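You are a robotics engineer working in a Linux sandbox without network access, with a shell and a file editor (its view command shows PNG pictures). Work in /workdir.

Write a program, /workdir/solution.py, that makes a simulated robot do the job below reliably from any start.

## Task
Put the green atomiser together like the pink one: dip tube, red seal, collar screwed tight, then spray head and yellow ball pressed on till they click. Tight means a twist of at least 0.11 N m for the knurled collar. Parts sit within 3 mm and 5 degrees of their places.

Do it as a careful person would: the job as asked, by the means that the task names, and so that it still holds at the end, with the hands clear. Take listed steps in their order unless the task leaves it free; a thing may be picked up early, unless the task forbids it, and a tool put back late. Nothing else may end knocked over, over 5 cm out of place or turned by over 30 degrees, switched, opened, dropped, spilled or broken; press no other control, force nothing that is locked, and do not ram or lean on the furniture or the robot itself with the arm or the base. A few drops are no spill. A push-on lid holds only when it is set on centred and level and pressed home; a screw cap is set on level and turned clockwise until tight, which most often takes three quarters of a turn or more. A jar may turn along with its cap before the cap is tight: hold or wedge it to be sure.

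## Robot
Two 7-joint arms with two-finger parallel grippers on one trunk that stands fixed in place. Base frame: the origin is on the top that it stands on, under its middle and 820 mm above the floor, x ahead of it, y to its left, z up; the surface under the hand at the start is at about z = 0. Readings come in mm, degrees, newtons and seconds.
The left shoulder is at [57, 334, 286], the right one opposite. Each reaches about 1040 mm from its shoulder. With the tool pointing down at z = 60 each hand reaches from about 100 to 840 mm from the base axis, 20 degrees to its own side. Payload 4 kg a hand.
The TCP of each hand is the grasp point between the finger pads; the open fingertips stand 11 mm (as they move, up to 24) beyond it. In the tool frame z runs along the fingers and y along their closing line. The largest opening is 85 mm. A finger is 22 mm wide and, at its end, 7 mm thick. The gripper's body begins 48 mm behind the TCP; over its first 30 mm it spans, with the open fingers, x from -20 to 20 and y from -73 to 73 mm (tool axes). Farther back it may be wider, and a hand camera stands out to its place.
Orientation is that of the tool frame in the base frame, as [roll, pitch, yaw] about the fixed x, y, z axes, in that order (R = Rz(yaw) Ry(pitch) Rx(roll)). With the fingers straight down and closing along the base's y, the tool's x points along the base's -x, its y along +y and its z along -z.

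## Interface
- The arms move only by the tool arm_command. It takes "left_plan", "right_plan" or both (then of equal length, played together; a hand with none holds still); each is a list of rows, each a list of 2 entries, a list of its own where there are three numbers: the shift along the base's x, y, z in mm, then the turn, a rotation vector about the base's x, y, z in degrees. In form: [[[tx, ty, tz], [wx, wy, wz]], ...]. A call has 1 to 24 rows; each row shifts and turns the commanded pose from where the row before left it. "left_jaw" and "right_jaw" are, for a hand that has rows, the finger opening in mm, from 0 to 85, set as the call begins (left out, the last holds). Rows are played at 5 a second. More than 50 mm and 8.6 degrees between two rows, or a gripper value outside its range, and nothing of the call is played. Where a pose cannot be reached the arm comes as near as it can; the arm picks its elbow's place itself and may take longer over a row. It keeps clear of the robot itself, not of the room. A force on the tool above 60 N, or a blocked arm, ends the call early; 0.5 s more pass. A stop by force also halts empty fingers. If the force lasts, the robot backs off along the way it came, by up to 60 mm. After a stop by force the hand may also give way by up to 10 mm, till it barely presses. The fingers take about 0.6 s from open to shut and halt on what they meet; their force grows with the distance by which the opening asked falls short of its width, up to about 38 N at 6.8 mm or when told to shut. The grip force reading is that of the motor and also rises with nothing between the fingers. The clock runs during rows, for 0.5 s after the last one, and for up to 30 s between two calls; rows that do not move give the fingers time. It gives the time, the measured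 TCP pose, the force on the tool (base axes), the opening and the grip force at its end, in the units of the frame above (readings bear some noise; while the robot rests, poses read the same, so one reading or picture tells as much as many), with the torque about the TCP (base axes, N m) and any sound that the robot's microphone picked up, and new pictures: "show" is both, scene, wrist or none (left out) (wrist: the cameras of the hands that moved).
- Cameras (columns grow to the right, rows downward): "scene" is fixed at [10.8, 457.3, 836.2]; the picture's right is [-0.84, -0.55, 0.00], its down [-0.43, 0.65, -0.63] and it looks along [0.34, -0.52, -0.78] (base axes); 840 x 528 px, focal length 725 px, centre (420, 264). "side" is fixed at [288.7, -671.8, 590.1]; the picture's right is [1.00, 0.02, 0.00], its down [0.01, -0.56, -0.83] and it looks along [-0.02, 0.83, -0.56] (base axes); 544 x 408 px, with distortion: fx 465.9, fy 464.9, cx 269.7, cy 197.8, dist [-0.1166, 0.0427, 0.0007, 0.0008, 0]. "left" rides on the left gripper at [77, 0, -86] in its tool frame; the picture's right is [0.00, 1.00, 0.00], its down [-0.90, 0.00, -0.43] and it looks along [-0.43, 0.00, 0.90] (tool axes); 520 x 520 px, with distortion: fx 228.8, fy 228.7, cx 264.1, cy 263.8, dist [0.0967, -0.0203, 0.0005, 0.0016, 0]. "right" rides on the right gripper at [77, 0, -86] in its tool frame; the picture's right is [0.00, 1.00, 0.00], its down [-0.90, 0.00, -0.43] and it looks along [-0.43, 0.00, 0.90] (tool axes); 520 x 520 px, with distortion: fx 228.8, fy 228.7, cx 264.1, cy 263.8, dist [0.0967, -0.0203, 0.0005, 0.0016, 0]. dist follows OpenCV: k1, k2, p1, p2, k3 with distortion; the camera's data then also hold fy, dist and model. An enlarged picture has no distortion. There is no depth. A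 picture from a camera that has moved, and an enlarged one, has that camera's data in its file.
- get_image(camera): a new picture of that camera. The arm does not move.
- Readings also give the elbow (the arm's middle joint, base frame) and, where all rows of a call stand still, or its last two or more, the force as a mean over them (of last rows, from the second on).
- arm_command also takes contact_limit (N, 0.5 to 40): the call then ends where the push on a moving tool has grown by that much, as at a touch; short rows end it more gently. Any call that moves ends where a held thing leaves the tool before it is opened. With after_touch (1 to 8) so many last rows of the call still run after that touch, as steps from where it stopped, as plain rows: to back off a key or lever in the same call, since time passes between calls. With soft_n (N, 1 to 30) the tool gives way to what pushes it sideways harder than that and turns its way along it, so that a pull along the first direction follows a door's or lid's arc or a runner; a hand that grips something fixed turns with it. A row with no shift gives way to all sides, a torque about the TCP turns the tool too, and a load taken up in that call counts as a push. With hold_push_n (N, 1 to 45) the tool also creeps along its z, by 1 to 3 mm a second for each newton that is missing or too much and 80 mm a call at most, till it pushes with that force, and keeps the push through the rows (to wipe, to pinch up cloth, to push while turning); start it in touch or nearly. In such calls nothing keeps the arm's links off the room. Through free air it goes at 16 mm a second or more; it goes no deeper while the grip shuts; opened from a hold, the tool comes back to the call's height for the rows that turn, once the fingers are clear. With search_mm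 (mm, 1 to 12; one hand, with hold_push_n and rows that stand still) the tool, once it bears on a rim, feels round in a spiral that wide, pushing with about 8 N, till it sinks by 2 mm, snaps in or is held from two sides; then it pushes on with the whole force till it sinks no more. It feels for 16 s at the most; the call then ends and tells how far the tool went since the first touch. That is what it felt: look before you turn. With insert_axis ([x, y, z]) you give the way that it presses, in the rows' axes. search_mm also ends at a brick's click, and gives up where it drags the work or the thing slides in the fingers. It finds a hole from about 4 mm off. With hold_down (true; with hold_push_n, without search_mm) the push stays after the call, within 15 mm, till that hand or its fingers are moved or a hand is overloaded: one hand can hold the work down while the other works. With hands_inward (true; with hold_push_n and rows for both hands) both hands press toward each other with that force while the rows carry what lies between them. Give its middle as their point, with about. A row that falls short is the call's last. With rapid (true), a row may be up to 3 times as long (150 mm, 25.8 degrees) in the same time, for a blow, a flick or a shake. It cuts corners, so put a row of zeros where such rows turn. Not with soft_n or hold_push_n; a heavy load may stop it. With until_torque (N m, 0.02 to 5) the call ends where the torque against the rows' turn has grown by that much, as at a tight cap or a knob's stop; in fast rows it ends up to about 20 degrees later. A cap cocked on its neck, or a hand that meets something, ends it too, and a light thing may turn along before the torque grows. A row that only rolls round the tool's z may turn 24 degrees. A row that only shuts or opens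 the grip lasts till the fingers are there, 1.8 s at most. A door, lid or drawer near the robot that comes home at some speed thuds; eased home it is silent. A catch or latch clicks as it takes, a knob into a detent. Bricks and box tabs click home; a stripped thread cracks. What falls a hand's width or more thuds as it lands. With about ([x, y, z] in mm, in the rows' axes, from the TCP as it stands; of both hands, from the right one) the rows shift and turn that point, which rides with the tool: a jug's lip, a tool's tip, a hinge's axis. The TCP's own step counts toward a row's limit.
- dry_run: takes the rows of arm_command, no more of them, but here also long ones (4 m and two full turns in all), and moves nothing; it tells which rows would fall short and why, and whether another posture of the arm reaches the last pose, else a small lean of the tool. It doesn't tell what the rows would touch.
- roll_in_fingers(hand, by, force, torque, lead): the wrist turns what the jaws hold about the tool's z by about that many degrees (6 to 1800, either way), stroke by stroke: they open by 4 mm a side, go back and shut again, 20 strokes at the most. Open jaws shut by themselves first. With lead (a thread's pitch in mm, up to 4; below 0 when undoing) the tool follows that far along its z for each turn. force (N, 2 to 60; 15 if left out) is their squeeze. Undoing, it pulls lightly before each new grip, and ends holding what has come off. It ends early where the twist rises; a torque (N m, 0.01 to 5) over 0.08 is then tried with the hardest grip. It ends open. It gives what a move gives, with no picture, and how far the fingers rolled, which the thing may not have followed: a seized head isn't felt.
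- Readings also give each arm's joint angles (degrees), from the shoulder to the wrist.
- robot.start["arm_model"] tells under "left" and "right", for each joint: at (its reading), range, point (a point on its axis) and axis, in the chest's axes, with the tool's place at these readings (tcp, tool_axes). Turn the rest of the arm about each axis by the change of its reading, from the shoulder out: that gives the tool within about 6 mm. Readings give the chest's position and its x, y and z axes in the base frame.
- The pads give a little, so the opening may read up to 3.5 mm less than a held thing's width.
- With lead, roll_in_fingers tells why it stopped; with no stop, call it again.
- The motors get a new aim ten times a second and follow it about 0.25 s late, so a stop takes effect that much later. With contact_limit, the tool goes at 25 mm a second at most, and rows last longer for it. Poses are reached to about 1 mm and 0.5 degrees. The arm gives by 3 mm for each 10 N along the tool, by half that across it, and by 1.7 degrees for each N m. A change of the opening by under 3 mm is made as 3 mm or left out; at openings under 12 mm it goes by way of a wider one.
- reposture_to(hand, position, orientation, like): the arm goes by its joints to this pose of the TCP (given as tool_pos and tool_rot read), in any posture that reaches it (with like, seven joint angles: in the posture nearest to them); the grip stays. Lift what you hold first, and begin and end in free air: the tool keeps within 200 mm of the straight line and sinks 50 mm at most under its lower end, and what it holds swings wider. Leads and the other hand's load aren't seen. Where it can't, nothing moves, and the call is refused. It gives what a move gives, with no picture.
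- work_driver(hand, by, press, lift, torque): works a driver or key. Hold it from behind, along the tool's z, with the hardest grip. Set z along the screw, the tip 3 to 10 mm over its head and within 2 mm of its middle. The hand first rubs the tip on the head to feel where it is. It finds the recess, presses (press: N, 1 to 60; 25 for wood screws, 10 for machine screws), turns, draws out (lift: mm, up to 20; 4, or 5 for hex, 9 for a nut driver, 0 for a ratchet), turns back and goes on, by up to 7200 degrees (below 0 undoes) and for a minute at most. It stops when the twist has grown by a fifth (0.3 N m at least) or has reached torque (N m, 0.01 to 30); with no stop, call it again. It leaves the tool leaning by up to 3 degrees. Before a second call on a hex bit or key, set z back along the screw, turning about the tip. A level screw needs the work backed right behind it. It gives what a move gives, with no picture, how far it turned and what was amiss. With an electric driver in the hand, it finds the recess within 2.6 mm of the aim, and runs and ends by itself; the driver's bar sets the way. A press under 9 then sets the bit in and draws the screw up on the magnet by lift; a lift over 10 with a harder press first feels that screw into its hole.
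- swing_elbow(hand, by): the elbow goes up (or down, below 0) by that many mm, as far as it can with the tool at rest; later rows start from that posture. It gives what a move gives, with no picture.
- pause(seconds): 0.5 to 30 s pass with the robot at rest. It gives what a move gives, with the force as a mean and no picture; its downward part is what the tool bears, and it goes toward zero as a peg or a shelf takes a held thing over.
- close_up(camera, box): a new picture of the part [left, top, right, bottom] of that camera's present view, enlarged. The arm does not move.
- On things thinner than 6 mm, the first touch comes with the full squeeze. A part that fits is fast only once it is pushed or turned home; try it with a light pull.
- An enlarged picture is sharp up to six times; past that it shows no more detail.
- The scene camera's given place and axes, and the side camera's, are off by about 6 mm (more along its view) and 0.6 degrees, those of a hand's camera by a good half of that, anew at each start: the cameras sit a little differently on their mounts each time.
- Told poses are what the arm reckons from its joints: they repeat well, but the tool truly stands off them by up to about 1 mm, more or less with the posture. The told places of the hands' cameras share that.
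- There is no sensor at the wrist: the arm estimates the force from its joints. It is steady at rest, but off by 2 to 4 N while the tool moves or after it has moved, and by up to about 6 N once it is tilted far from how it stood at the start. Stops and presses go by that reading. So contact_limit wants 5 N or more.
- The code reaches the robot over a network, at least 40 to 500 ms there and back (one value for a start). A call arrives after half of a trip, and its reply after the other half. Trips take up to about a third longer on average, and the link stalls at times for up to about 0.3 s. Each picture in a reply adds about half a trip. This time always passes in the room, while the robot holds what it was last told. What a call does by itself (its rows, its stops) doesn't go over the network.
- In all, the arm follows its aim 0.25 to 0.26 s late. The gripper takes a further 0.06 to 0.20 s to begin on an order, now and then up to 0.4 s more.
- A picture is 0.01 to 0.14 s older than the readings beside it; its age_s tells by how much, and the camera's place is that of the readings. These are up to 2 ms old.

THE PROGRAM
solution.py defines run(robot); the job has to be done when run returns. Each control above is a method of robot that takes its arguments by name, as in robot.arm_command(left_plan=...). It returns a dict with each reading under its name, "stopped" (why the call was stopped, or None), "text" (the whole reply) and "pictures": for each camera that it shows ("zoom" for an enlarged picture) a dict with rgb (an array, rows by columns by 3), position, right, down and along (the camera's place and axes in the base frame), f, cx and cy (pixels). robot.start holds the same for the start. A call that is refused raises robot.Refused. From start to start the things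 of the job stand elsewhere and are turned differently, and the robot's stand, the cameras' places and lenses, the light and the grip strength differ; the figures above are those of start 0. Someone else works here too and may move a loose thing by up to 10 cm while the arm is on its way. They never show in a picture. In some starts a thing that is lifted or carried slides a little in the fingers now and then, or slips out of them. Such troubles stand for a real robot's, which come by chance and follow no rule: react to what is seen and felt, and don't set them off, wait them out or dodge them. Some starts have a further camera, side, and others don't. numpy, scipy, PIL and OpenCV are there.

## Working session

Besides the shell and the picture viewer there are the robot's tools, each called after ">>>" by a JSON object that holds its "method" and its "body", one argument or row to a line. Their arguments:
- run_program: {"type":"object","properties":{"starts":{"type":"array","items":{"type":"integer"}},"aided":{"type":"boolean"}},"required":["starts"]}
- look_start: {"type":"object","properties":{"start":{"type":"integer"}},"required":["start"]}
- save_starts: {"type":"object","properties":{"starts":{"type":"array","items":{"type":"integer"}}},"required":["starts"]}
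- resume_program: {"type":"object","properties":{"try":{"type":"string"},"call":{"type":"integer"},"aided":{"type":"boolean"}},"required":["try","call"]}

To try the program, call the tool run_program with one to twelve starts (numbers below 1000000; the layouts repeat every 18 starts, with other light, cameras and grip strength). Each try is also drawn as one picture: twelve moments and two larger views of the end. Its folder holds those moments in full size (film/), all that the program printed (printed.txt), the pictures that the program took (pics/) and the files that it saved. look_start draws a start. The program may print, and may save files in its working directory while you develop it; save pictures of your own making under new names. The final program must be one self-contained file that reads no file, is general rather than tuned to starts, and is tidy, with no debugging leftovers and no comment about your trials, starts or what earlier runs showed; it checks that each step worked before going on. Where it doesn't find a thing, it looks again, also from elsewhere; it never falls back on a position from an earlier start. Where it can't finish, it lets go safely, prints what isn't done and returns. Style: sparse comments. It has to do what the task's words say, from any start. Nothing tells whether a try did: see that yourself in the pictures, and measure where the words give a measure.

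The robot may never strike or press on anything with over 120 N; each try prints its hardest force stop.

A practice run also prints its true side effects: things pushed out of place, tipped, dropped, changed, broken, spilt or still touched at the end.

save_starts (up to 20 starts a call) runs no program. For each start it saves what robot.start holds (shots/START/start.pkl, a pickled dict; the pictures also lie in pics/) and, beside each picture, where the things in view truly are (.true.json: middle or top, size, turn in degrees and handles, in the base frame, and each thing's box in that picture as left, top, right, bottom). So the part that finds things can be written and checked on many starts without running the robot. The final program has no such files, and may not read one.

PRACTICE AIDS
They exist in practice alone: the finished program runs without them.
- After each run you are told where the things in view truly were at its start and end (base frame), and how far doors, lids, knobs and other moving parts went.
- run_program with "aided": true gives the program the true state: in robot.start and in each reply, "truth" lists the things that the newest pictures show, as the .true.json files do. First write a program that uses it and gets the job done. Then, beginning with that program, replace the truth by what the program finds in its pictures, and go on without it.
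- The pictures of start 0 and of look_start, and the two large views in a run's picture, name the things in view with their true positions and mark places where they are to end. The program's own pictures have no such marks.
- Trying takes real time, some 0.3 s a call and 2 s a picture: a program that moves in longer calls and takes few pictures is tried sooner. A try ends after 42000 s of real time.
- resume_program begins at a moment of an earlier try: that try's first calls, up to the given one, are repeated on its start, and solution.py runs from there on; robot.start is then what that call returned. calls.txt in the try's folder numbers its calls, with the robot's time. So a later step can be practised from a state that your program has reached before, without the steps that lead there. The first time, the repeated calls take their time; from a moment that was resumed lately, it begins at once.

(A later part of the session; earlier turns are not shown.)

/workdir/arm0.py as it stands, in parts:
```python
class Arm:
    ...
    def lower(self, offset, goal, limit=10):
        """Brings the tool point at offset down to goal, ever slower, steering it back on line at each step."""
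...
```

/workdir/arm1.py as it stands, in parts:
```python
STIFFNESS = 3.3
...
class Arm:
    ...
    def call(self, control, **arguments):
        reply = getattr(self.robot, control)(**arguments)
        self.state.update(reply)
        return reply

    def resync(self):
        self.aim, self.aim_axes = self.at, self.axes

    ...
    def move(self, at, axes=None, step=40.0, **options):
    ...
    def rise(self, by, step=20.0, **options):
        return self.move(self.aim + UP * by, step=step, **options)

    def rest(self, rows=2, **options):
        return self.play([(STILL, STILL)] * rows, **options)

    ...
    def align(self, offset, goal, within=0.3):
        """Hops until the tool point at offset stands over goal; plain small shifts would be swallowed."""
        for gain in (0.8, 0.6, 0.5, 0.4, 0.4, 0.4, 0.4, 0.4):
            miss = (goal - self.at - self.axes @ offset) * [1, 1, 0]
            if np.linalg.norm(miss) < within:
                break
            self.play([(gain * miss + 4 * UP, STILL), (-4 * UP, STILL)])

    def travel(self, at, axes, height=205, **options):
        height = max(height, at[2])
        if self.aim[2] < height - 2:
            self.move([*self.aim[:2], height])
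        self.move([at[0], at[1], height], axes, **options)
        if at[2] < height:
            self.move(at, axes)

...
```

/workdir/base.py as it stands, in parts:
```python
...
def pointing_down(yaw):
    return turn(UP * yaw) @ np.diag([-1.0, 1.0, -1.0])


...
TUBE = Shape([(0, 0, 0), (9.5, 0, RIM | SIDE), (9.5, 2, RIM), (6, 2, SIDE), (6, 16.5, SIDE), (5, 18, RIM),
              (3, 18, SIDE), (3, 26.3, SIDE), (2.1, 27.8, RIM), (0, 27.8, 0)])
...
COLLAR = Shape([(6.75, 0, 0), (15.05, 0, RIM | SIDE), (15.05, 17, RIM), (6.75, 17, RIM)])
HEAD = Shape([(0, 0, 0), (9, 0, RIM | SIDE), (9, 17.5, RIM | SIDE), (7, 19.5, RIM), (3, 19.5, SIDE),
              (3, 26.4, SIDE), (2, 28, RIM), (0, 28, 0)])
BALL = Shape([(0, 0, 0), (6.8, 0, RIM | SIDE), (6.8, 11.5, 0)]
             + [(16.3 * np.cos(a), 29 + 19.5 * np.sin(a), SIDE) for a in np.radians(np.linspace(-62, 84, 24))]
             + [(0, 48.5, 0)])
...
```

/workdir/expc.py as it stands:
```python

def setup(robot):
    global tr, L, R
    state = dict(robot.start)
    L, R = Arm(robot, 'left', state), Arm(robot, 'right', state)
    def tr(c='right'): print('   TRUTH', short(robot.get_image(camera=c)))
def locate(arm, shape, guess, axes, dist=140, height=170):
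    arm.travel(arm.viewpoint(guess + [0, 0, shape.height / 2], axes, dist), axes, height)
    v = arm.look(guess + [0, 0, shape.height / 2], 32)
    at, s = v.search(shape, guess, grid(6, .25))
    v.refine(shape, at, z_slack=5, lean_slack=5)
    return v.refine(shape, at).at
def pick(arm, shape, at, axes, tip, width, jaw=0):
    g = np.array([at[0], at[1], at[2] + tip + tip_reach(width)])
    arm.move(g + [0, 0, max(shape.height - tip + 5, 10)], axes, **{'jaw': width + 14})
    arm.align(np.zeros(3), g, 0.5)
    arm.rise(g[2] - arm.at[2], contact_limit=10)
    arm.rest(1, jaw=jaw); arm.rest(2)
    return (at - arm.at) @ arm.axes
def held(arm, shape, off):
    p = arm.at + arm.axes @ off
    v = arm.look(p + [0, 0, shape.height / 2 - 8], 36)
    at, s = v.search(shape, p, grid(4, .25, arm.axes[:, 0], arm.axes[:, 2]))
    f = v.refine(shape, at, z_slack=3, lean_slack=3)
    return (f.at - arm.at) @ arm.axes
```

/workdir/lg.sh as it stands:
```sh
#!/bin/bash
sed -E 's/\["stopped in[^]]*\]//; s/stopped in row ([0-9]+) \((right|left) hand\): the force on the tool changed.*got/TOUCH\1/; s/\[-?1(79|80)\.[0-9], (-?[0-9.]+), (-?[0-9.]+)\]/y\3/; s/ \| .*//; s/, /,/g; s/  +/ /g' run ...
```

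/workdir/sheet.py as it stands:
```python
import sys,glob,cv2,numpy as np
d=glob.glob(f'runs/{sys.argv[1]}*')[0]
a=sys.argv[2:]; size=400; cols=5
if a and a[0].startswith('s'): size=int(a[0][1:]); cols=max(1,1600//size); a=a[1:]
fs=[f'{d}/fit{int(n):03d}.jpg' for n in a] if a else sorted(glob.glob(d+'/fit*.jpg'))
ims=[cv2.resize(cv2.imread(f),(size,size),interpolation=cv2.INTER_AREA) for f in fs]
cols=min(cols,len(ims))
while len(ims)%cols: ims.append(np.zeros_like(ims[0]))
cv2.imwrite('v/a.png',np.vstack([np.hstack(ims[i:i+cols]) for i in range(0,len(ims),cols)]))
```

>>> {"method": "resume_program", "body": {
  "try": "010_start8",
  "call": 154,
  "aided": true
}}

```text
start 8: the program ran to its end; ended at 281 s after 18 calls; force stops 0; side effects: none; picture: runs/012_start8/film.png
truly, at the start (base frame, mm): dip tube middle [333.0, 169.0, 56.0], turned -89.0 degrees; neck seal middle [307.0, 243.0, 26.0], turned -89.0 degrees; knurled collar middle [222.0, 217.0, 21.0], turned -89.0 degrees; spray head middle [273.0, -137.0, 26.0], turned -89.0 degrees; squeeze ball middle [230.0, -212.0, 36.0], turned -89.0 degrees; wax warmer plug middle [630.0, 209.0, 260.0], turned -89.0 degrees; make-up lamp switch middle [635.0, -80.0, 375.0], turned to 50.0 degrees (shut 0.0, open 50.0); nail lamp button middle [524.0, -118.0, 109.0], slid to -0.0 (shut 0.0, open 3.0); toothbrush charger plug middle [638.0, -190.0, 260.0], turned -89.0 degrees; nail lamp plug middle [634.0, 10.0, 260.0], turned -89.0 degrees; roller heater lid middle [494.0, 372.0, 102.0], turned to -0.0 degrees (shut 0.0, open 95.0); wax heat dial middle [401.0, 145.0, 40.0], turned to 0.0 degrees (shut 0.0, open 140.0); finished pink atomiser middle [335.0, -206.0, 92.0],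 turned -89.0 degrees; green atomiser bottle middle [282.0, -52.0, 49.0], turned -89.0 degrees; wax warmer middle [489.0, 147.0, 38.0], turned -89.0 degrees; roller heater switch middle [425.0, 296.0, 28.0], turned to -0.0 degrees (shut 0.0, open 50.0)
truly, at the end (base frame, mm): dip tube middle [282.0, -52.0, 72.0], turned -87.0 degrees; knurled collar middle [282.0, -52.0, 86.0], turned -107.0 degrees; spray head middle [273.0, -137.0, 26.0], turned -89.0 degrees; squeeze ball middle [230.0, -212.0, 36.0], turned -89.0 degrees; lavender oil bottle pump middle [376.0, -560.0, 157.0], slid to -0.0 (shut 0.0, open 14.0); green atomiser bottle middle [282.0, -52.0, 49.0], turned -90.0 degrees; atomiser work board middle [276.0, 18.0, 35.0], turned -89.0 degrees; wax heat dial middle [401.0, 145.0, 40.0], turned to 0.0 degrees (shut 0.0, open 140.0); lavender oil bottle middle [382.0, -560.0, 67.0], turned -89.0 degrees; oil diffuser lid middle [516.0, -543.0, 108.0], turned to -0.0 degrees (shut 0.0, open 100.0); nail lamp button middle [524.0, -118.0, 109.0], slid to -0.0 (shut 0.0, open 3.0); wax warmer middle [489.0, 147.0, 38.0], turned -89.0 degrees; nail lamp middle [503.0, -63.0, 53.0], turned -89.0 degrees; finished pink atomiser middle [335.0, -206.0, 92.0], turned -89.0 degrees; diffuser button middle [445.0, -544.0, 21.0], slid to -0.0 (shut 0.0, open 3.0); nail lamp plug middle [634.0, 10.0, 260.0], turned -89.0 degrees
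truly, parts that move: make-up lamp switch turns from 0 (shut) to 50 (open) degrees: 50 at the start, 50 to 50 on the way, 50 at the end; nail lamp button slides from 0 (shut) to 3 (open) mm: -0 at the start, -0 to -0 on the way, -0 at the end; roller heater lid turns from 0 (shut) to 95 (open) degrees: -0 at the start, -0 to -0 on the way, -0 at the end; wax heat dial turns from 0 (shut) to 140 (open) degrees: 0 at the start, 0 to 0 on the way, 0 at the end; roller heater switch turns from 0 (shut) to 50 (open) degrees: -0 at the start, -0 to -0 on the way, -0 at the end; ultrasonic cleaner lid turns from 0 (shut) to 100 (open) degrees: -0 at the start, -0 to -0 on the way, -0 at the end; hair dryer switch turns from 0 (shut) to 50 (open) degrees: -0 at the start, -0 to -0 on the way, -0 at the end; cleaner start button slides from 0 (shut) to 3 (open) mm: -0 at the start, -0 to -0 on the way, -0 at the end
263.0 r   [283.3, -52.9, 223.7] [-179.9, 0.4, -40.2] F [0.7, -0.2, -0.9] Tz -0.09 gap 43.5 0.0  
266.6 r   [283.8, -53.0, 223.6] [180.0, 0.5, -179.7] F [-1.9, -1.4, 1.3] Tz -0.04 gap 43.5 0.1  
270.5 r   [349.9, -518.5, 320.0] [-179.9, 0.2, -179.7] F [0.2, -0.2, 0.7] Tz 0.1 gap 43.5 0.1  
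273.6 l   [350.5, 201.1, 299.3] [-179.9, 0.1, 180.0] F [-3.0, -0.1, 1.4] Tz -0.22 gap 85.3 0.0  
276.5 l   [316.6, 30.2, 233.6] [-179.7, 0.2, -179.8] F [-3.0, 0.9, 1.5] Tz -0.3 gap 85.3 0.1  ['left hand out of reach, approached as far as the arm can: row 5 (row 5: joint 1 at its end (1 is at the shoulder); short by 11.0 mm and 0.0 degrees)']
277.3 l   [316.7, 30.2, 233.4] [-179.7, 0.2, -179.8] F [-3.0, 1.0, 1.4] Tz -0.32 gap 85.3 0.0  ['left hand out of reach, approached as far as the arm can: row 1 (row 1: joint 1 at its end (1 is at the shoulder); short by 32.0 mm and 0.0 degrees)']
   fit v1 TUBE [282.11 -51.59  86.92] tool [ 35.39 -80.91 146.79] lean [-0.23 -0.32] sup 0.32
   fit v1 TUBE [282.26 -52.05  86.01] tool [ 35.25 -81.35 147.7 ] lean [-0. -0.] sup 0.31
278.3 l   [317.2, 30.0, 232.4] [-179.6, 0.2, -179.8] F [-0.7, -0.3, 1.0] Tz -0.33 gap 85.3 0.1  ['left hand out of reach, approached as far as the arm can: row 1 (row 1: joint 1 at its end (1 is at the shoulder); short by 32.0 mm and 0.0 degrees)']
279.0 l   [317.7, 28.8, 232.3] [-179.2, 0.0, -179.3] F [-0.9, -1.4, 2.6] Tz -0.22 gap 85.3 0.0  ['left hand out of reach, approached as far as the arm can: row 1 (row 1: joint 1 at its end (1 is at the shoulder); short by 33.0 mm and 0.0 degrees)']
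   fit v2 COLLAR [283.18 -52.34  76.35] tool [ 35.51 -78.53 157.06] lean [-0.27  0.13] sup 0.87
   fit v2 COLLAR [282.98 -52.05  77.08] tool [ 35.71 -78.25 156.33] lean [-0.01 -0.  ] sup 0.84
[175.3, -43.8, 90.8, 103.8, 44.7, 78.8, 85.0]
280.1 l   [319.2, 27.1, 232.2] [-179.0, 0.4, -179.3] F [-3.4, -0.9, 2.2] Tz -0.23 gap 85.3 0.0  ['left hand out of reach, approached as far as the arm can: row 1 (row 1: joint 1 at its end (1 is at the shoulder); short by 33.0 mm and 0.0 degrees)']
280.8 l   [320.2, 26.7, 232.2] [-179.0, 0.4, -179.3] F [-3.3, -2.0, 1.0] Tz -0.3 gap 85.3 0.1  ['left hand out of reach, approached as far as the arm can: row 1 (row 1: joint 1 at its end (1 is at the shoulder); short by 38.0 mm and 0.0 degrees)']
   fit v3 HEAD [ 278.23 -138.25    9.52] tool [  45.54 -160.52  225.2 ] lean [-0.44  0.32] sup 0.93
   fit v3 HEAD [ 277.77 -136.76   11.95] tool [  45.96 -159.07  222.74] lean [-0.01 -0.  ] sup 0.83
```

```bash
cd /workdir && tail -20 runs/012*/calls.txt && cat > exp4.py <<'E'

def run(robot):
    robot.start.update(robot.pause(seconds=0.5))
    setup(robot)
    R.mount = np.array([0.2375,-4.1988,-1.0818,-0.1975,-0.3494,-0.0578]); L.mount = np.array([3.338,-0.277,0.135,-0.061,-0.290,-0.133])
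    neckL = np.array([282.40,-52.28,86])
    A = pointing_down(0)
    L.call('reposture_to', hand='left', position=[380, 200, 300], orientation=[180, 0, 180], like=[-5, 10, -29, 87, 5, 84, 150]); L.resync()
    print(L.state['left_joint angles'])
    top = locate(L, TUBE, neckL, A, height=200)
    locate(L, COLLAR, neckL - [0, 0, 8.8], A, height=130)
    print(L.state['left_joint angles'], L.state['left_elbow'])
    at = locate(L, HEAD, np.array([277., -137, 12]), A, height=200)
    print(L.state['left_joint angles'], L.state['left_elbow'])
    o = robot.get_image(camera='scene'); o = robot.get_image(camera='left')
    off = pick(L, HEAD, at, A, 2, 18); print('off', off)
    L.rise(20)
    off = held(L, HEAD, off)
    L.travel(top - A @ off + [0, 0, 34], A, 170)
    off = held(L, HEAD, off)
    L.align(off, top)
    tr('left')
E
python3 - <<'E'
s=open('/workdir/expc.py').read()
s=s.replace('''    arm.lower(np.zeros(3), g)
''','''    arm.align(np.zeros(3), g, 0.5)
    arm.rise(g[2] - arm.at[2], contact_limit=10)
''')
open('/workdir/expc.py','w').write(s)
E
cat base.py arm1.py dev.py expc.py exp4.py > solution.py
```

```text
153 259.6 s get_image
154 259.8 s close_up
155 260.9 s pause
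156 260.9 s get_image
157 261.0 s get_image
158 263.0 s arm_command
159 266.6 s arm_command
160 270.5 s arm_command
161 273.6 s arm_command
162 276.5 s arm_command
163 277.3 s arm_command
164 277.3 s close_up
165 278.3 s arm_command
166 279.0 s arm_command
167 279.1 s close_up
168 280.1 s arm_command
169 280.8 s arm_command
170 281.0 s close_up
171 281.2 s get_image
172 281.3 s get_image
```

>>> {"method": "resume_program", "body": {
  "try": "012_start8",
  "call": 161,
  "aided": true
}}

```text
start 8: the program ran to its end; ended at 313 s after 36 calls; force stops 0; side effects: atomiser head is still touched; picture: runs/013_start8/film.png
truly, at the start (base frame, mm): dip tube middle [333.0, 169.0, 56.0], turned -89.0 degrees; neck seal middle [307.0, 243.0, 26.0], turned -89.0 degrees; knurled collar middle [222.0, 217.0, 21.0], turned -89.0 degrees; spray head middle [273.0, -137.0, 26.0], turned -89.0 degrees; squeeze ball middle [230.0, -212.0, 36.0], turned -89.0 degrees; wax warmer plug middle [630.0, 209.0, 260.0], turned -89.0 degrees; make-up lamp switch middle [635.0, -80.0, 375.0], turned to 50.0 degrees (shut 0.0, open 50.0); nail lamp button middle [524.0, -118.0, 109.0], slid to -0.0 (shut 0.0, open 3.0); toothbrush charger plug middle [638.0, -190.0, 260.0], turned -89.0 degrees; nail lamp plug middle [634.0, 10.0, 260.0], turned -89.0 degrees; roller heater lid middle [494.0, 372.0, 102.0], turned to -0.0 degrees (shut 0.0, open 95.0); wax heat dial middle [401.0, 145.0, 40.0], turned to 0.0 degrees (shut 0.0, open 140.0); finished pink atomiser middle [335.0, -206.0, 92.0], turned -89.0 degrees; green atomiser bottle middle [282.0, -52.0, 49.0], turned -89.0 degrees; wax warmer middle [489.0, 147.0, 38.0], turned -89.0 degrees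; roller heater switch middle [425.0, 296.0, 28.0], turned to -0.0 degrees (shut 0.0, open 50.0)
truly, at the end (base frame, mm): dip tube middle [282.0, -52.0, 72.0], turned -87.0 degrees; neck seal middle [281.0, -52.0, 90.0], turned -85.0 degrees; knurled collar middle [282.0, -52.0, 86.0], turned -107.0 degrees; spray head middle [277.0, -52.0, 135.0], turned -89.0 degrees; squeeze ball middle [230.0, -212.0, 36.0], turned -89.0 degrees; green atomiser bottle middle [282.0, -52.0, 49.0], turned -90.0 degrees; atomiser work board middle [276.0, 18.0, 35.0], turned -89.0 degrees; lavender oil bottle pump middle [376.0, -560.0, 157.0], slid to -0.0 (shut 0.0, open 14.0); finished pink atomiser middle [335.0, -206.0, 92.0], turned -89.0 degrees; nail lamp button middle [524.0, -118.0, 109.0], slid to -0.0 (shut 0.0, open 3.0); wax heat dial middle [401.0, 145.0, 40.0], turned to 0.0 degrees (shut 0.0, open 140.0); lavender oil bottle middle [382.0, -560.0, 67.0], turned -89.0 degrees; nail lamp middle [503.0, -63.0, 53.0], turned -89.0 degrees; oil diffuser lid middle [516.0, -543.0, 108.0], turned to -0.0 degrees (shut 0.0, open 100.0); wax warmer middle [489.0, 147.0, 38.0], turned -89.0 degrees; diffuser button middle [445.0, -544.0, 21.0], slid to -0.0 (shut 0.0, open 3.0)
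truly, parts that move: make-up lamp switch turns from 0 (shut) to 50 (open) degrees: 50 at the start, 50 to 50 on the way, 50 at the end; nail lamp button slides from 0 (shut) to 3 (open) mm: -0 at the start, -0 to -0 on the way, -0 at the end; roller heater lid turns from 0 (shut) to 95 (open) degrees: -0 at the start, -0 to -0 on the way, -0 at the end; wax heat dial turns from 0 (shut) to 140 (open) degrees: 0 at the start, 0 to 0 on the way, 0 at the end; roller heater switch turns from 0 (shut) to 50 (open) degrees: -0 at the start, -0 to -0 on the way, -0 at the end; ultrasonic cleaner lid turns from 0 (shut) to 100 (open) degrees: -0 at the start, -0 to -0 on the way, -0 at the end; hair dryer switch turns from 0 (shut) to 50 (open) degrees: -0 at the start, -0 to -0 on the way, -0 at the end; cleaner start button slides from 0 (shut) to 3 (open) mm: -0 at the start, -0 to -0 on the way, -0 at the end
3 gap 85.3 0.0  
293.5 l   [292.7, -137.2, 67.1] [179.9, -0.2, -180.0] F [0.7, -2.2, 0.5] Tz -0.12 gap 85.3 0.0  
   fit v3 HEAD [ 277.46 -137.11   10.81] tool [15.04 -0.   56.34] lean [-0.36 -0.07] sup 0.91
   fit v3 HEAD [ 276.82 -137.14   11.84] tool [15.68 -0.04 55.32] lean [ 0. -0.] sup 0.84
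[44.8, 48.8, -32.4, 87.9, 30.4, 52.5, 92.9] [288.0, 112.9, 565.9]
295.2 l  {'left_jaw': 32.0} [277.5, -136.5, 70.1] [179.9, -0.2, -179.9] F [1.1, -1.5, 1.5] Tz -0.14 gap 31.6 0.1  
296.1 l   [276.9, -137.0, 69.6] [179.9, -0.2, -179.9] F [-2.2, -0.6, 0.6] Tz -0.31 gap 32.0 0.0  
297.9 l  {'contact_limit': 10} [276.5, -137.5, 38.1] [179.8, -0.2, -179.9] F [-1.0, -0.4, 3.6] Tz -0.13 gap 31.6 0.1  
299.1 l  {'left_jaw': 0.0} [276.6, -137.5, 38.4] [179.8, -0.2, -179.9] F [-1.1, -0.3, 4.3] Tz -0.14 gap 18.0 38.6  
300.1 l   [276.6, -137.5, 38.4] [179.8, -0.2, -179.9] F [-1.1, -0.3, 4.4] Tz -0.14 gap 18.0 38.8  
off [-0.32  0.27 26.56]
301.0 l   [277.1, -137.5, 58.2] [179.9, -0.2, -179.9] F [-1.2, -1.0, 0.6] Tz -0.2 gap 18.0 38.3  
   fit v4 HEAD [ 278.45 -137.5    30.06] tool [-1.45 -0.06 28.13] lean [-0.53 -0.01] sup 0.77
302.5 l   [276.9, -137.6, 170.4] [179.9, -0.2, -179.9] F [-0.9, -1.7, 1.6] Tz -0.11 gap 18.0 39.3  
304.4 l   [279.8, -52.0, 169.9] [179.8, -0.2, -180.0] F [-1.6, -1.6, 0.8] Tz -0.12 gap 18.0 39.0  
305.1 l   [280.1, -52.4, 147.5] [179.8, -0.2, -180.0] F [-2.0, -1.5, 3.4] Tz -0.2 gap 18.0 38.6  
   fit v5 HEAD [281.15 -52.23 119.64] tool [-1.15  0.07 27.85] lean [-0.6  0. ] sup 0.76
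306.3 l   [280.5, -51.4, 148.0] [179.8, -0.2, -180.0] F [-1.9, -0.5, 1.3] Tz -0.28 gap 18.0 39.1  
307.4 l   [280.9, -52.8, 147.6] [179.8, -0.2, -180.0] F [-2.0, -0.3, 2.2] Tz -0.26 gap 18.0 38.7  
308.3 l   [279.9, -52.0, 147.5] [179.8, -0.2, -180.0] F [-1.5, 0.1, 3.0] Tz -0.28 gap 18.0 38.9  
309.3 l   [280.5, -51.6, 147.7] [179.8, -0.2, -180.0] F [-1.1, -2.5, 2.0] Tz -0.37 gap 18.0 39.3  
310.3 l   [280.1, -52.5, 147.7] [179.8, -0.2, -180.0] F [-1.8, -0.5, 1.1] Tz -0.42 gap 18.0 39.1  
311.2 l   [280.8, -51.6, 148.4] [179.8, -0.2, -179.9] F [-1.8, -0.3, 0.9] Tz -0.37 gap 18.0 39.0  
312.2 l   [279.8, -51.6, 147.7] [179.8, -0.2, -179.9] F [-2.1, -0.1, 0.6] Tz -0.42 gap 18.0 39.4  
313.1 l   [280.6, -52.3, 147.8] [179.8, -0.2, -179.9] F [-2.7, 0.2, 2.7] Tz -0.21 gap 18.0 38.8  
   TRUTH p tube [282, -52, 72] y-87 t0; k seal [281, -52, 90] y-85 t0; collar [282, -52, 86] y-107 t0; y head [277, -52, 135] y-89 t0; e ball [230, -212, 36] y-89 t0; bottle [282, -52, 49] y-90 t0
```

```bash
cd /workdir && ./lg.sh 013 | head -16 | cut -c1-200; python3 sheet.py 013 s520 1 3 4 5 2; ls runs/013*/pics; tail -22 runs/013*/calls.txt | tr '\n' ';'
```

```text
282.3 l reposture_to {'position': [380,200,300],'orientation': [180,0,180],'like': [-5,10,-29,87,5,84,150]} [379.6,200.2,300.2] y179.9 F [-2.2,0.3,1.3] Tz -0.4 gap 85.3 0.1 
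[-10.4,8.5,-37.0,100.6,5.4,72.5,152.1]
285.2 l [298.5,-52.0,200.9] y-180.0 F [-1.9,-1.0,2.8] Tz -0.17 gap 85.3 0.0 
286.4 l [298.7,-52.5,141.0] y-180.0 F [-1.8,-0.1,2.4] Tz -0.18 gap 85.3 0.1 
 fit v1 TUBE [281.59 -51.77 86.11] tool [16.92 0.64 54.95] lean [-0.6 -0.03] sup 0.34
 fit v1 TUBE [281.39 -51.78 85.99] tool [17.11 0.63 55.07] lean [-0. -0.] sup 0.33
287.4 l [297.9,-52.3,129.6] y-180.0 F [-3.3,-0.7,3.4] Tz -0.35 gap 85.3 0.2 
288.1 l [298.7,-52.7,126.7] y-180.0 F [-1.9,-2.3,2.3] Tz -0.27 gap 85.3 0.1 
 fit v2 COLLAR [282.72 -51.71 76.91] tool [15.81 0.91 49.85] lean [-0.2 0.04] sup 0.83
 fit v2 COLLAR [282.59 -51.7 77.06] tool [15.94 0.91 49.69] lean [-0.01 0. ] sup 0.82
[34.6,36.4,-35.5,99.7,25.7,52.4,99.1] [266.9,194.9,626.2]
290.1 l [298.2,-53.0,199.4] y-180.0 F [-2.4,-2.2,2.4] Tz -0.51 gap 85.3 0.0 
292.0 l [293.1,-137.7,199.9] y-180.0 F [-3.0,0.0,2.6] Tz -0.23 gap 85.3 0.0 
293.5 l [292.7,-137.2,67.1] y-180.0 F [0.7,-2.2,0.5] Tz -0.12 gap 85.3 0.0 
 fit v3 HEAD [ 277.46 -137.11 10.81] tool [15.04 -0. 56.34] lean [-0.36 -0.07] sup 0.91
 fit v3 HEAD [ 276.82 -137.14 11.84] tool [15.68 -0.04 55.32] lean [ 0. -0.] sup 0.84
196_left.json
196_left.png
197_right.json
197_right.png
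201_zoom.json
201_zoom.png
205_zoom.json
205_zoom.png
209_zoom.json
209_zoom.png
210_scene.json
210_scene.png
211_left.json
211_left.png
218_zoom.json
218_zoom.png
222_zoom.json
222_zoom.png
232_left.json
232_left.png
176 293.8 s get_image;177 293.9 s get_image;178 295.2 s arm_command;179 296.1 s arm_command;180 297.9 s arm_command;181 299.1 s arm_command;182 300.1 s arm_command;183 301.0 s arm_command;184 301.1 s close_up;185 302.5 s arm_command;186 304.4 s arm_command;187 305.1 s arm_command;188 305.2 s close_up;189 306.3 s arm_command;190 307.4 s arm_command;191 308.3 s arm_command;192 309.3 s arm_command;193 310.3 s arm_command;194 311.2 s arm_command;195 312.2 s arm_command;196 313.1 s arm_command;197 313.2 s get_image;
```

View /workdir/v/a.png

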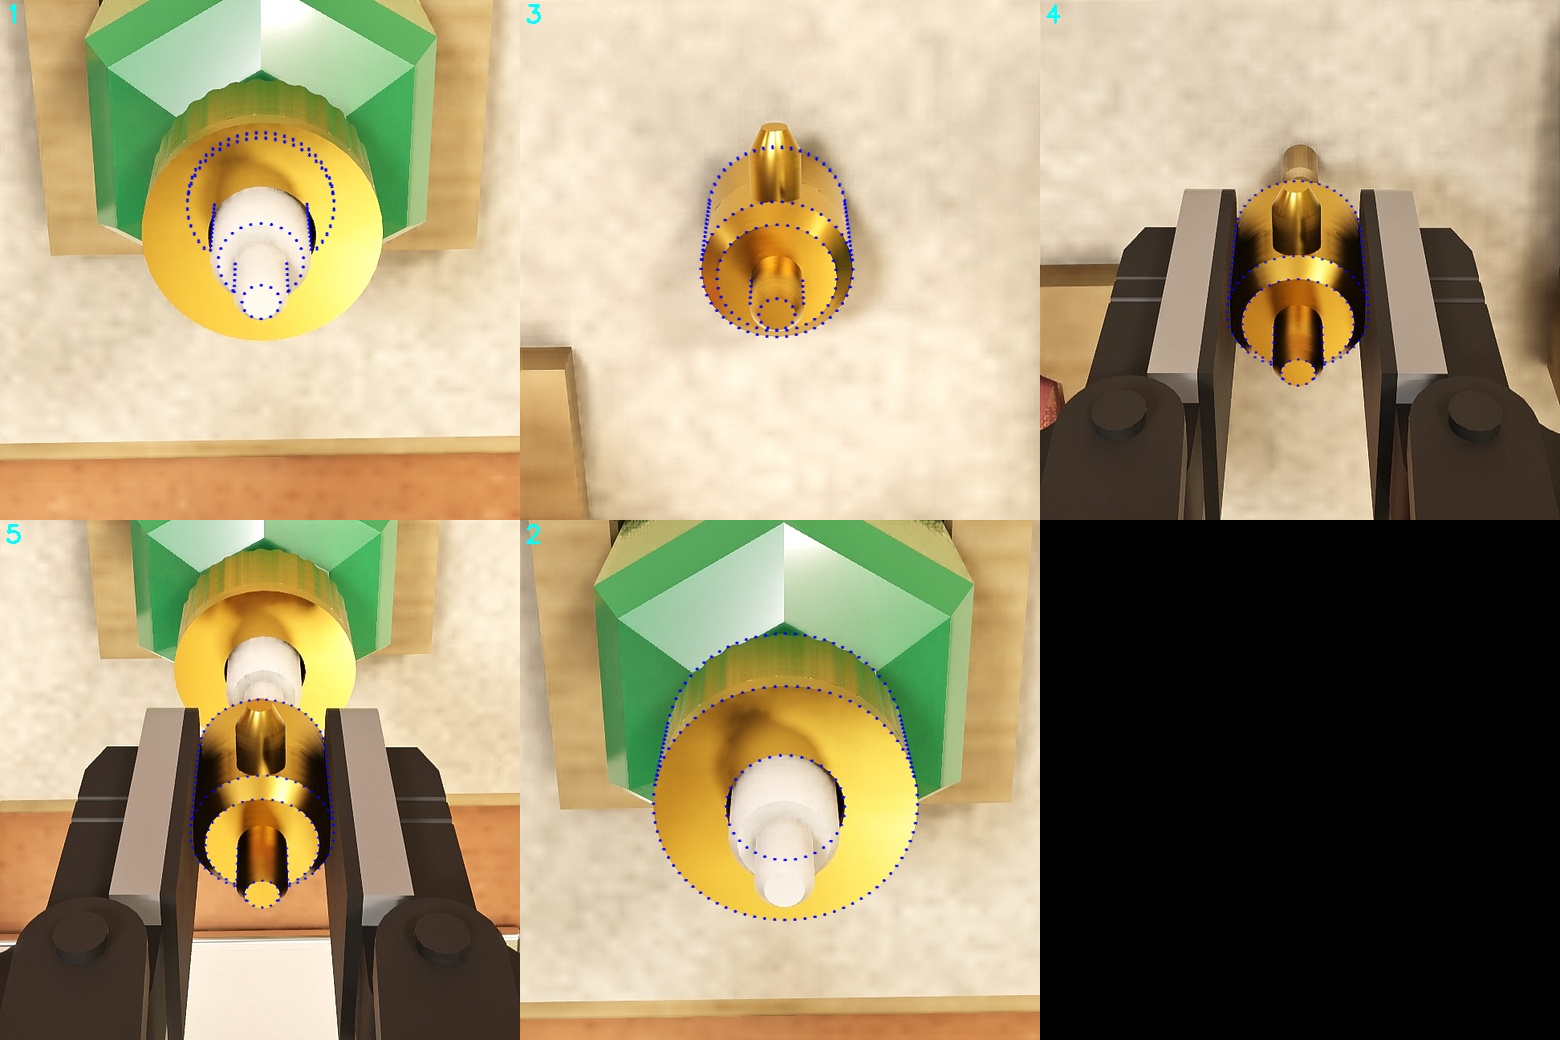

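```bash
cd /workdir && cat > exp5.py <<'E'

def run(robot):
    robot.start.update(robot.pause(seconds=0.5))
    setup(robot)
    R.mount = np.array([0.2375,-4.1988,-1.0818,-0.1975,-0.3494,-0.0578]); L.mount = np.array([3.338,-0.277,0.135,-0.061,-0.290,-0.133])
    top = np.array([282.6, -51.7, 86]); A = pointing_down(0); off = np.array([-0.3, 0.1, 26.6])
    g = top - A @ off
    for d in ([0, 3], [0, 2], [0, 1.2], [-2, 0], [-1.2, 0], [0, 0]):
        L.move(g + [*d, 32])
        L.rise(-14, step=3, contact_limit=6)
        print('   >>>', d, L.at - g)
        if d != [0, 0]: L.rise(g[2] + 32 - L.aim[2])
    for i in range(12):
        o = L.rise(-1.5)
        if 'click' in o['text'] or L.push > 45: break
    print(o['text']); print(o.keys())
    L.rise(-1.5); L.rise(-1.5)
    held(L, HEAD, off); tr('left')
    L.rise(L.push / STIFFNESS)
    L.rest(1, jaw=32)
    L.rise(30); tr('left')
    locate(L, HEAD, top + [0, 0, 18], A, height=150)
    at = locate(L, BALL, np.array([230., -212, 12]), A, height=200)
E
cat base.py arm1.py dev.py expc.py exp5.py > solution.py
```

```text
(no output)
```

>>> {"method": "resume_program", "body": {
  "try": "013_start8",
  "call": 197,
  "aided": true
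}}

```text
start 8: the program ran to its end; ended at 354 s after 47 calls; force stops 0; side effects: none; picture: runs/014_start8/film.png
truly, at the start (base frame, mm): dip tube middle [333.0, 169.0, 56.0], turned -89.0 degrees; neck seal middle [307.0, 243.0, 26.0], turned -89.0 degrees; knurled collar middle [222.0, 217.0, 21.0], turned -89.0 degrees; spray head middle [273.0, -137.0, 26.0], turned -89.0 degrees; squeeze ball middle [230.0, -212.0, 36.0], turned -89.0 degrees; wax warmer plug middle [630.0, 209.0, 260.0], turned -89.0 degrees; make-up lamp switch middle [635.0, -80.0, 375.0], turned to 50.0 degrees (shut 0.0, open 50.0); nail lamp button middle [524.0, -118.0, 109.0], slid to -0.0 (shut 0.0, open 3.0); toothbrush charger plug middle [638.0, -190.0, 260.0], turned -89.0 degrees; nail lamp plug middle [634.0, 10.0, 260.0], turned -89.0 degrees; roller heater lid middle [494.0, 372.0, 102.0], turned to -0.0 degrees (shut 0.0, open 95.0); wax heat dial middle [401.0, 145.0, 40.0], turned to 0.0 degrees (shut 0.0, open 140.0); finished pink atomiser middle [335.0, -206.0, 92.0], turned -89.0 degrees; green atomiser bottle middle [282.0, -52.0, 49.0], turned -89.0 degrees; wax warmer middle [489.0, 147.0, 38.0], turned -89.0 degrees; roller heater switch middle [425.0, 296.0, 28.0], turned to -0.0 degrees (shut 0.0, open 50.0)
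truly, at the end (base frame, mm): dip tube middle [282.0, -53.0, 72.0], turned -86.0 degrees; knurled collar middle [283.0, -52.0, 86.0], turned -106.0 degrees; spray head middle [278.0, -53.0, 118.0], turned -88.0 degrees; squeeze ball middle [230.0, -212.0, 36.0], turned -89.0 degrees; finished pink atomiser middle [335.0, -206.0, 92.0], turned -89.0 degrees; green atomiser bottle middle [283.0, -52.0, 49.0], turned -89.0 degrees; curling wand switch middle [259.0, -378.0, 44.0], turned to -0.0 degrees (shut 0.0, open 50.0); lavender oil bottle pump middle [376.0, -560.0, 157.0], slid to -0.0 (shut 0.0, open 14.0); rechargeable cell middle [364.0, -377.0, 8.0], turned -69.0 degrees; curling wand middle [265.0, -478.0, 18.0], turned -89.0 degrees; atomiser work board middle [276.0, 18.0, 35.0], turned -89.0 degrees; lavender oil bottle middle [382.0, -560.0, 67.0], turned -89.0 degrees; oil diffuser lid middle [516.0, -543.0, 108.0], turned to -0.0 degrees (shut 0.0, open 100.0); roller drawer middle [67.0, -309.0, -122.0], slid to 0.0 (shut 0.0, open 240.0); curling wand cord middle [522.0, -289.0, 49.0]; toothbrush charger middle [531.0, -242.0, 17.0], turned -89.0 degrees
truly, parts that move: make-up lamp switch turns from 0 (shut) to 50 (open) degrees: 50 at the start, 50 to 50 on the way, 50 at the end; nail lamp button slides from 0 (shut) to 3 (open) mm: -0 at the start, -0 to -0 on the way, -0 at the end; roller heater lid turns from 0 (shut) to 95 (open) degrees: -0 at the start, -0 to -0 on the way, -0 at the end; wax heat dial turns from 0 (shut) to 140 (open) degrees: 0 at the start, 0 to 0 on the way, 0 at the end; roller heater switch turns from 0 (shut) to 50 (open) degrees: -0 at the start, -0 to -0 on the way, -0 at the end; lavender oil bottle pump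 slides from 0 (shut) to 14 (open) mm: -0 at the start, -0 to -0 on the way, -0 at the end; oil diffuser lid turns from 0 (shut) to 100 (open) degrees: -0 at the start, -0 to -0 on the way, -0 at the end; diffuser button slides from 0 (shut) to 3 (open) mm: -0 at the start, -0 to -0 on the way, -0 at the end
15.4, 97.0, 49.2, 105.5, 152.1]
right_elbow: [86.1, -665.2, 539.9]
left joints allow a turn about the tool's z of: [110.0, -350.0]
chest position: [0.1, 0.0, 285.7]
chest axes: [[1.0, 0.0, 0.0002], [0.0, 1.0, 0.0], [-0.0002, 0.0, 1.0]]
dict_keys(['stopped', 'text', 't', 'left_tool_pos', 'left_tool_rot', 'left_force', 'left_ft_torque', 'left_finger_gap', 'left_grip_force', 'left_joint angles', 'left_elbow', 'right_tool_pos', 'right_tool_rot', 'right_force', 'right_ft_torque', 'right_finger_gap', 'right_grip_force', 'right_joint angles', 'right_elbow', "left joints allow a turn about the tool's z of", 'chest position', 'chest axes', 'truth', 'pictures'])
342.2 l   [282.1, -52.6, 129.2] [-179.7, 0.2, 179.9] F [-4.1, 3.1, 25.7] Tz -0.39 gap 18.0 39.0  
343.0 l   [282.2, -52.6, 127.7] [-179.7, 0.2, 179.9] F [-3.3, 3.2, 25.1] Tz -0.38 gap 18.0 39.2  
   fit v1 HEAD [283.46 -52.55 102.34] tool [-1.17  0.18 25.36] lean [-0.49 -0.05] sup 0.87
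   TRUTH p tube [282, -53, 72] y-86 t0; k seal [282, -52, 90] y-84 t0; collar [283, -52, 86] y-106 t0; y head [278, -53, 118] y-88 t0; e ball [230, -212, 36] y-89 t0; bottle [283, -52, 49] y-89 t0
344.0 l   [282.2, -52.5, 127.6] [-179.7, 0.2, 179.9] F [-1.5, -0.6, 9.7] Tz -0.36 gap 18.0 39.1  
345.6 l  {'left_jaw': 32.0} [282.1, -52.5, 127.6] [-179.7, 0.2, 179.9] F [-1.3, -0.5, 2.0] Tz -0.36 gap 32.0 0.0  
346.7 l   [282.1, -51.4, 154.1] [-179.8, -0.3, 179.9] F [-0.5, 0.9, 1.1] Tz -0.21 gap 32.0 0.0  
   TRUTH p tube [282, -53, 72] y-86 t0; k seal [282, -52, 90] y-84 t0; collar [283, -52, 86] y-106 t0; y head [278, -53, 118] y-88 t0; e ball [230, -212, 36] y-89 t0; bottle [283, -52, 49] y-89 t0
347.6 l   [282.0, -51.6, 158.9] [-179.9, -0.3, 179.9] F [-2.5, -1.7, 0.8] Tz -0.26 gap 32.0 0.0  
348.3 l   [298.2, -51.4, 157.9] [-179.9, -0.4, 179.9] F [-2.0, -1.8, 1.9] Tz -0.3 gap 32.0 0.0  
   fit v2 HEAD [282.8  -52.68 102.56] tool [15.01 -1.21 55.45] lean [-0.19  0.08] sup 0.94
   fit v2 HEAD [282.12 -52.65 103.81] tool [15.7  -1.18 54.2 ] lean [-0.  0.] sup 0.87
349.7 l   [298.1, -51.8, 199.6] [-179.8, -0.3, 179.9] F [-1.7, -2.7, 1.0] Tz -0.42 gap 32.0 0.1  
352.0 l   [245.5, -211.5, 200.2] [-179.8, 0.0, 179.9] F [-1.7, -0.3, 3.3] Tz -0.22 gap 32.0 0.0  
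354.1 l   [245.8, -211.7, 76.6] [-179.8, 0.0, 179.9] F [-2.0, -0.4, 4.1] Tz -0.19 gap 32.0 0.1  
   fit v3 BALL [ 229.26 -211.86   13.54] tool [16.54  0.03 63.06] lean [0.44 1.07] sup 0.61
   fit v3 BALL [ 230.07 -211.28   12.01] tool [15.73  0.62 64.58] lean [-0. -0.] sup 0.44
```

```bash
cd /workdir && ./lg.sh 014 | cut -c1-170 | grep -v '^right_\|^left_\|^chest\|^truth'
```

```text
315.2 l [282.4,-48.5,144.8] y-179.9 F [-3.4,-1.6,2.6] Tz -0.31 gap 18.0 39.1 
316.7 l {'contact_limit': 6} [282.1,-49.0,139.8] y-179.9 F [-2.1,-1.3,2.9] Tz -0.24 gap 18.0 39.1 stopped in row 4 (left hand): 
 >>> [0,3] [-0.2 2.8 27.2]
317.4 l [282.3,-48.4,145.3] y-179.9 F [-2.9,-1.1,1.4] Tz -0.27 gap 18.0 39.1 
318.2 l [281.6,-49.7,144.6] y180.0 F [-2.4,0.0,1.7] Tz -0.4 gap 18.0 38.7 
319.8 l {'contact_limit': 6} [281.9,-50.8,137.0] y-180.0 F [-1.9,-0.3,3.3] Tz -0.27 gap 18.0 38.1 stopped in row 5 (left hand): 
 >>> [0,2] [-0.4 1. 24.4]
320.6 l [282.2,-49.4,145.1] y-180.0 F [-1.3,0.7,1.6] Tz -0.36 gap 18.0 38.5 
321.4 l [281.8,-49.7,144.8] y-180.0 F [-1.3,0.8,1.5] Tz -0.36 gap 18.0 38.7 
322.9 l {'contact_limit': 6} [281.8,-50.8,137.6] y-180.0 F [-1.2,-2.1,1.9] Tz -0.2 gap 18.0 38.9 stopped in row 5 (left hand): 
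 >>> [0,1.2] [-0.5 1. 25. ]
323.7 l [282.0,-50.0,144.8] y-180.0 F [-1.4,-0.6,0.3] Tz -0.27 gap 18.0 39.2 
324.4 l [279.8,-51.5,144.7] y-180.0 F [-1.4,-0.6,0.4] Tz -0.18 gap 18.0 38.9 
326.1 l {'contact_limit': 6} [280.1,-51.9,136.9] y-180.0 F [-1.8,-0.1,3.2] Tz -0.36 gap 18.0 39.2 stopped in row 5 (left hand): 
 >>> [-2,0] [-2.2 -0.1 24.3]
326.8 l [280.0,-51.6,144.5] y-180.0 F [-1.0,-0.6,2.3] Tz -0.26 gap 18.0 38.5 
327.6 l [281.3,-52.2,144.4] y-180.0 F [-1.0,-1.2,2.5] Tz -0.31 gap 18.0 38.6 
329.2 l {'contact_limit': 6} [281.2,-51.9,136.5] y-180.0 F [-3.3,0.1,2.3] Tz -0.28 gap 18.0 38.9 stopped in row 5 (left hand): 
 >>> [-1.2,0] [-1.1 -0.1 23.9]
330.0 l [281.2,-51.7,145.3] y-180.0 F [-1.5,-0.3,-0.4] Tz -0.33 gap 18.0 38.8 
330.7 l [282.4,-51.1,145.1] y-180.0 F [-2.5,-0.1,0.3] Tz -0.46 gap 18.0 39.1 
332.4 l {'contact_limit': 6} [281.7,-51.9,137.8] y-180.0 F [-1.8,-1.3,2.6] Tz -0.34 gap 18.0 38.9 stopped in row 5 (left hand): 
 >>> [0,0] [-0.6 -0.1 25.2]
333.1 l [281.8,-52.0,137.8] y-180.0 F [-1.9,-0.9,5.5] Tz -0.34 gap 18.0 38.9 
333.9 l [281.9,-51.9,136.8] y-180.0 F [-2.2,0.0,9.2] Tz -0.34 gap 18.0 38.9 
334.6 l [281.9,-51.8,136.5] y-180.0 F [-2.9,-0.8,10.3] Tz -0.34 gap 18.0 39.0 
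335.4 l [281.9,-52.2,136.2] y-180.0 F [-3.3,1.4,14.3] Tz -0.35 gap 18.0 39.1 
336.1 l [282.0,-52.2,136.0] y-180.0 F [-3.8,1.1,16.3] Tz -0.32 gap 18.0 38.8 
336.9 l [281.9,-52.0,135.0] y179.9 F [-3.4,2.0,14.7] Tz -0.43 gap 18.0 38.9 
337.7 l [282.0,-52.1,134.6] y179.9 F [-3.6,2.7,17.7] Tz -0.44 gap 18.0 38.7 
338.4 l [282.1,-52.3,134.0] y179.9 F [-3.0,3.4,20.4] Tz -0.47 gap 18.0 39.0 
339.2 l [282.0,-52.4,130.2] y179.9 F [-4.1,1.1,14.7] Tz -0.34 gap 18.0 38.9 ['heard: snap']
340.0 l [282.1,-52.4,130.1] y179.9 F [-4.3,1.4,16.7] Tz -0.35 gap 18.0 39.2 
340.7 l [282.1,-52.5,130.1] y179.9 F [-4.9,3.1,21.8] Tz -0.37 gap 18.0 38.7 
341.5 l [282.1,-52.6,130.0] y179.9 F [-5.0,3.0,22.6] Tz -0.36 gap 18.0 39.2 
t: 341.5
left joints allow a turn about the tool's z of: [110.0,-350.0]
dict_keys(['stopped','text','t','left_tool_pos','left_tool_rot','left_force','left_ft_torque','left_finger_gap','left_grip_force','left_joint angles','left_elbow','right_
342.2 l [282.1,-52.6,129.2] y179.9 F [-4.1,3.1,25.7] Tz -0.39 gap 18.0 39.0 
343.0 l [282.2,-52.6,127.7] y179.9 F [-3.3,3.2,25.1] Tz -0.38 gap 18.0 39.2 
 fit v1 HEAD [283.46 -52.55 102.34] tool [-1.17 0.18 25.36] lean [-0.49 -0.05] sup 0.87
 TRUTH p tube [282,-53,72] y-86 t0; k seal [282,-52,90] y-84 t0; collar [283,-52,86] y-106 t0; y head [278,-53,118] y-88 t0; e ball [230,-212,36] y-89 t0; bottle [283,-52
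344.0 l [282.2,-52.5,127.6] y179.9 F [-1.5,-0.6,9.7] Tz -0.36 gap 18.0 39.1 
345.6 l {'left_jaw': 32.0} [282.1,-52.5,127.6] y179.9 F [-1.3,-0.5,2.0] Tz -0.36 gap 32.0 0.0 
346.7 l [282.1,-51.4,154.1] y179.9 F [-0.5,0.9,1.1] Tz -0.21 gap 32.0 0.0 
 TRUTH p tube [282,-53,72] y-86 t0; k seal [282,-52,90] y-84 t0; collar [283,-52,86] y-106 t0; y head [278,-53,118] y-88 t0; e ball [230,-212,36] y-89 t0; bottle [283,-52
347.6 l [282.0,-51.6,158.9] y179.9 F [-2.5,-1.7,0.8] Tz -0.26 gap 32.0 0.0 
348.3 l [298.2,-51.4,157.9] y179.9 F [-2.0,-1.8,1.9] Tz -0.3 gap 32.0 0.0 
 fit v2 HEAD [282.8 -52.68 102.56] tool [15.01 -1.21 55.45] lean [-0.19 0.08] sup 0.94
 fit v2 HEAD [282.12 -52.65 103.81] tool [15.7 -1.18 54.2 ] lean [-0. 0.] sup 0.87
349.7 l [298.1,-51.8,199.6] y179.9 F [-1.7,-2.7,1.0] Tz -0.42 gap 32.0 0.1 
352.0 l [245.5,-211.5,200.2] y179.9 F [-1.7,-0.3,3.3] Tz -0.22 gap 32.0 0.0 
354.1 l [245.8,-211.7,76.6] y179.9 F [-2.0,-0.4,4.1] Tz -0.19 gap 32.0 0.1 
 fit v3 BALL [ 229.26 -211.86 13.54] tool [16.54 0.03 63.06] lean [0.44 1.07] sup 0.61
 fit v3 BALL [ 230.07 -211.28 12.01] tool [15.73 0.62 64.58] lean [-0. -0.] sup 0.44
```

```bash
cd /workdir && python3 sheet.py 014 s520 1 2 3; tail -2 runs/014*/calls.txt
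```

```text
243 354.1 s arm_command
244 354.2 s close_up
```

View /workdir/v/a.png

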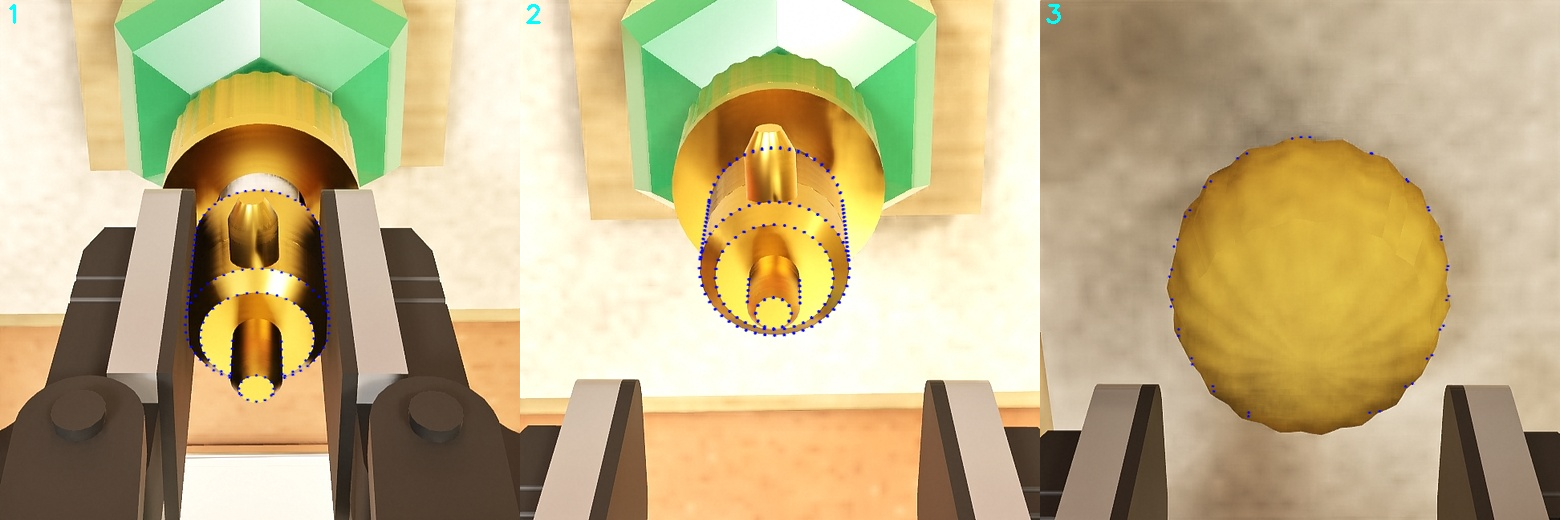

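```bash
cd /workdir && sed -i 's/np.linspace(-62, 84, 24)/np.linspace(-62, 86, 90)/; s/16.3 \* np.cos(a), 29 + 19.5/15.9 * np.cos(a), 29 + 19.3/' base.py && cat > exp6.py <<'E'

def run(robot):
    robot.start.update(robot.pause(seconds=0.5))
    setup(robot)
    R.mount = np.array([0.2375,-4.1988,-1.0818,-0.1975,-0.3494,-0.0578]); L.mount = np.array([3.338,-0.277,0.135,-0.061,-0.290,-0.133])
    top = np.array([282.1, -52.6, 123.5]); A = pointing_down(0)
    at = locate(L, BALL, np.array([230., -212, 12]), A, height=76)
    off = pick(L, BALL, at, A, 19, 32); print('off', off)
    held(L, BALL, off)
    L.rise(20)
    held(L, BALL, off)
    L.travel(top - A @ off + [0, 0, 16], A, 200)
    held(L, BALL, off)
    L.align(off, top, 0.5)
    robot.get_image(camera='scene')
    L.rise(-14, step=3, contact_limit=6)
    print('bottom', L.at + A @ off)
    for i in range(16):
        o = L.rise(-1.5)
        if 'heard' in o['text'] or L.push > 45: break
    held(L, BALL, off); tr('left')
    L.rise(L.push / STIFFNESS)
    L.rest(1, jaw=46)
    L.rise(40); tr('left')
    locate(L, BALL, top, A, height=200)
    L.rise(30, jaw=0); L.move([*top[:2], 205], A)
    L.rise(-14, step=3, contact_limit=6)
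    for i in range(10):
        o = L.rise(-1.5)
        if 'heard' in o['text'] or L.push > 45: break
    L.rise(40); tr('left')
    robot.close_up(camera='scene', box=[380, 130, 560, 330])
E
cat base.py arm1.py dev.py expc.py exp6.py > solution.py
```

```text
(no output)
```

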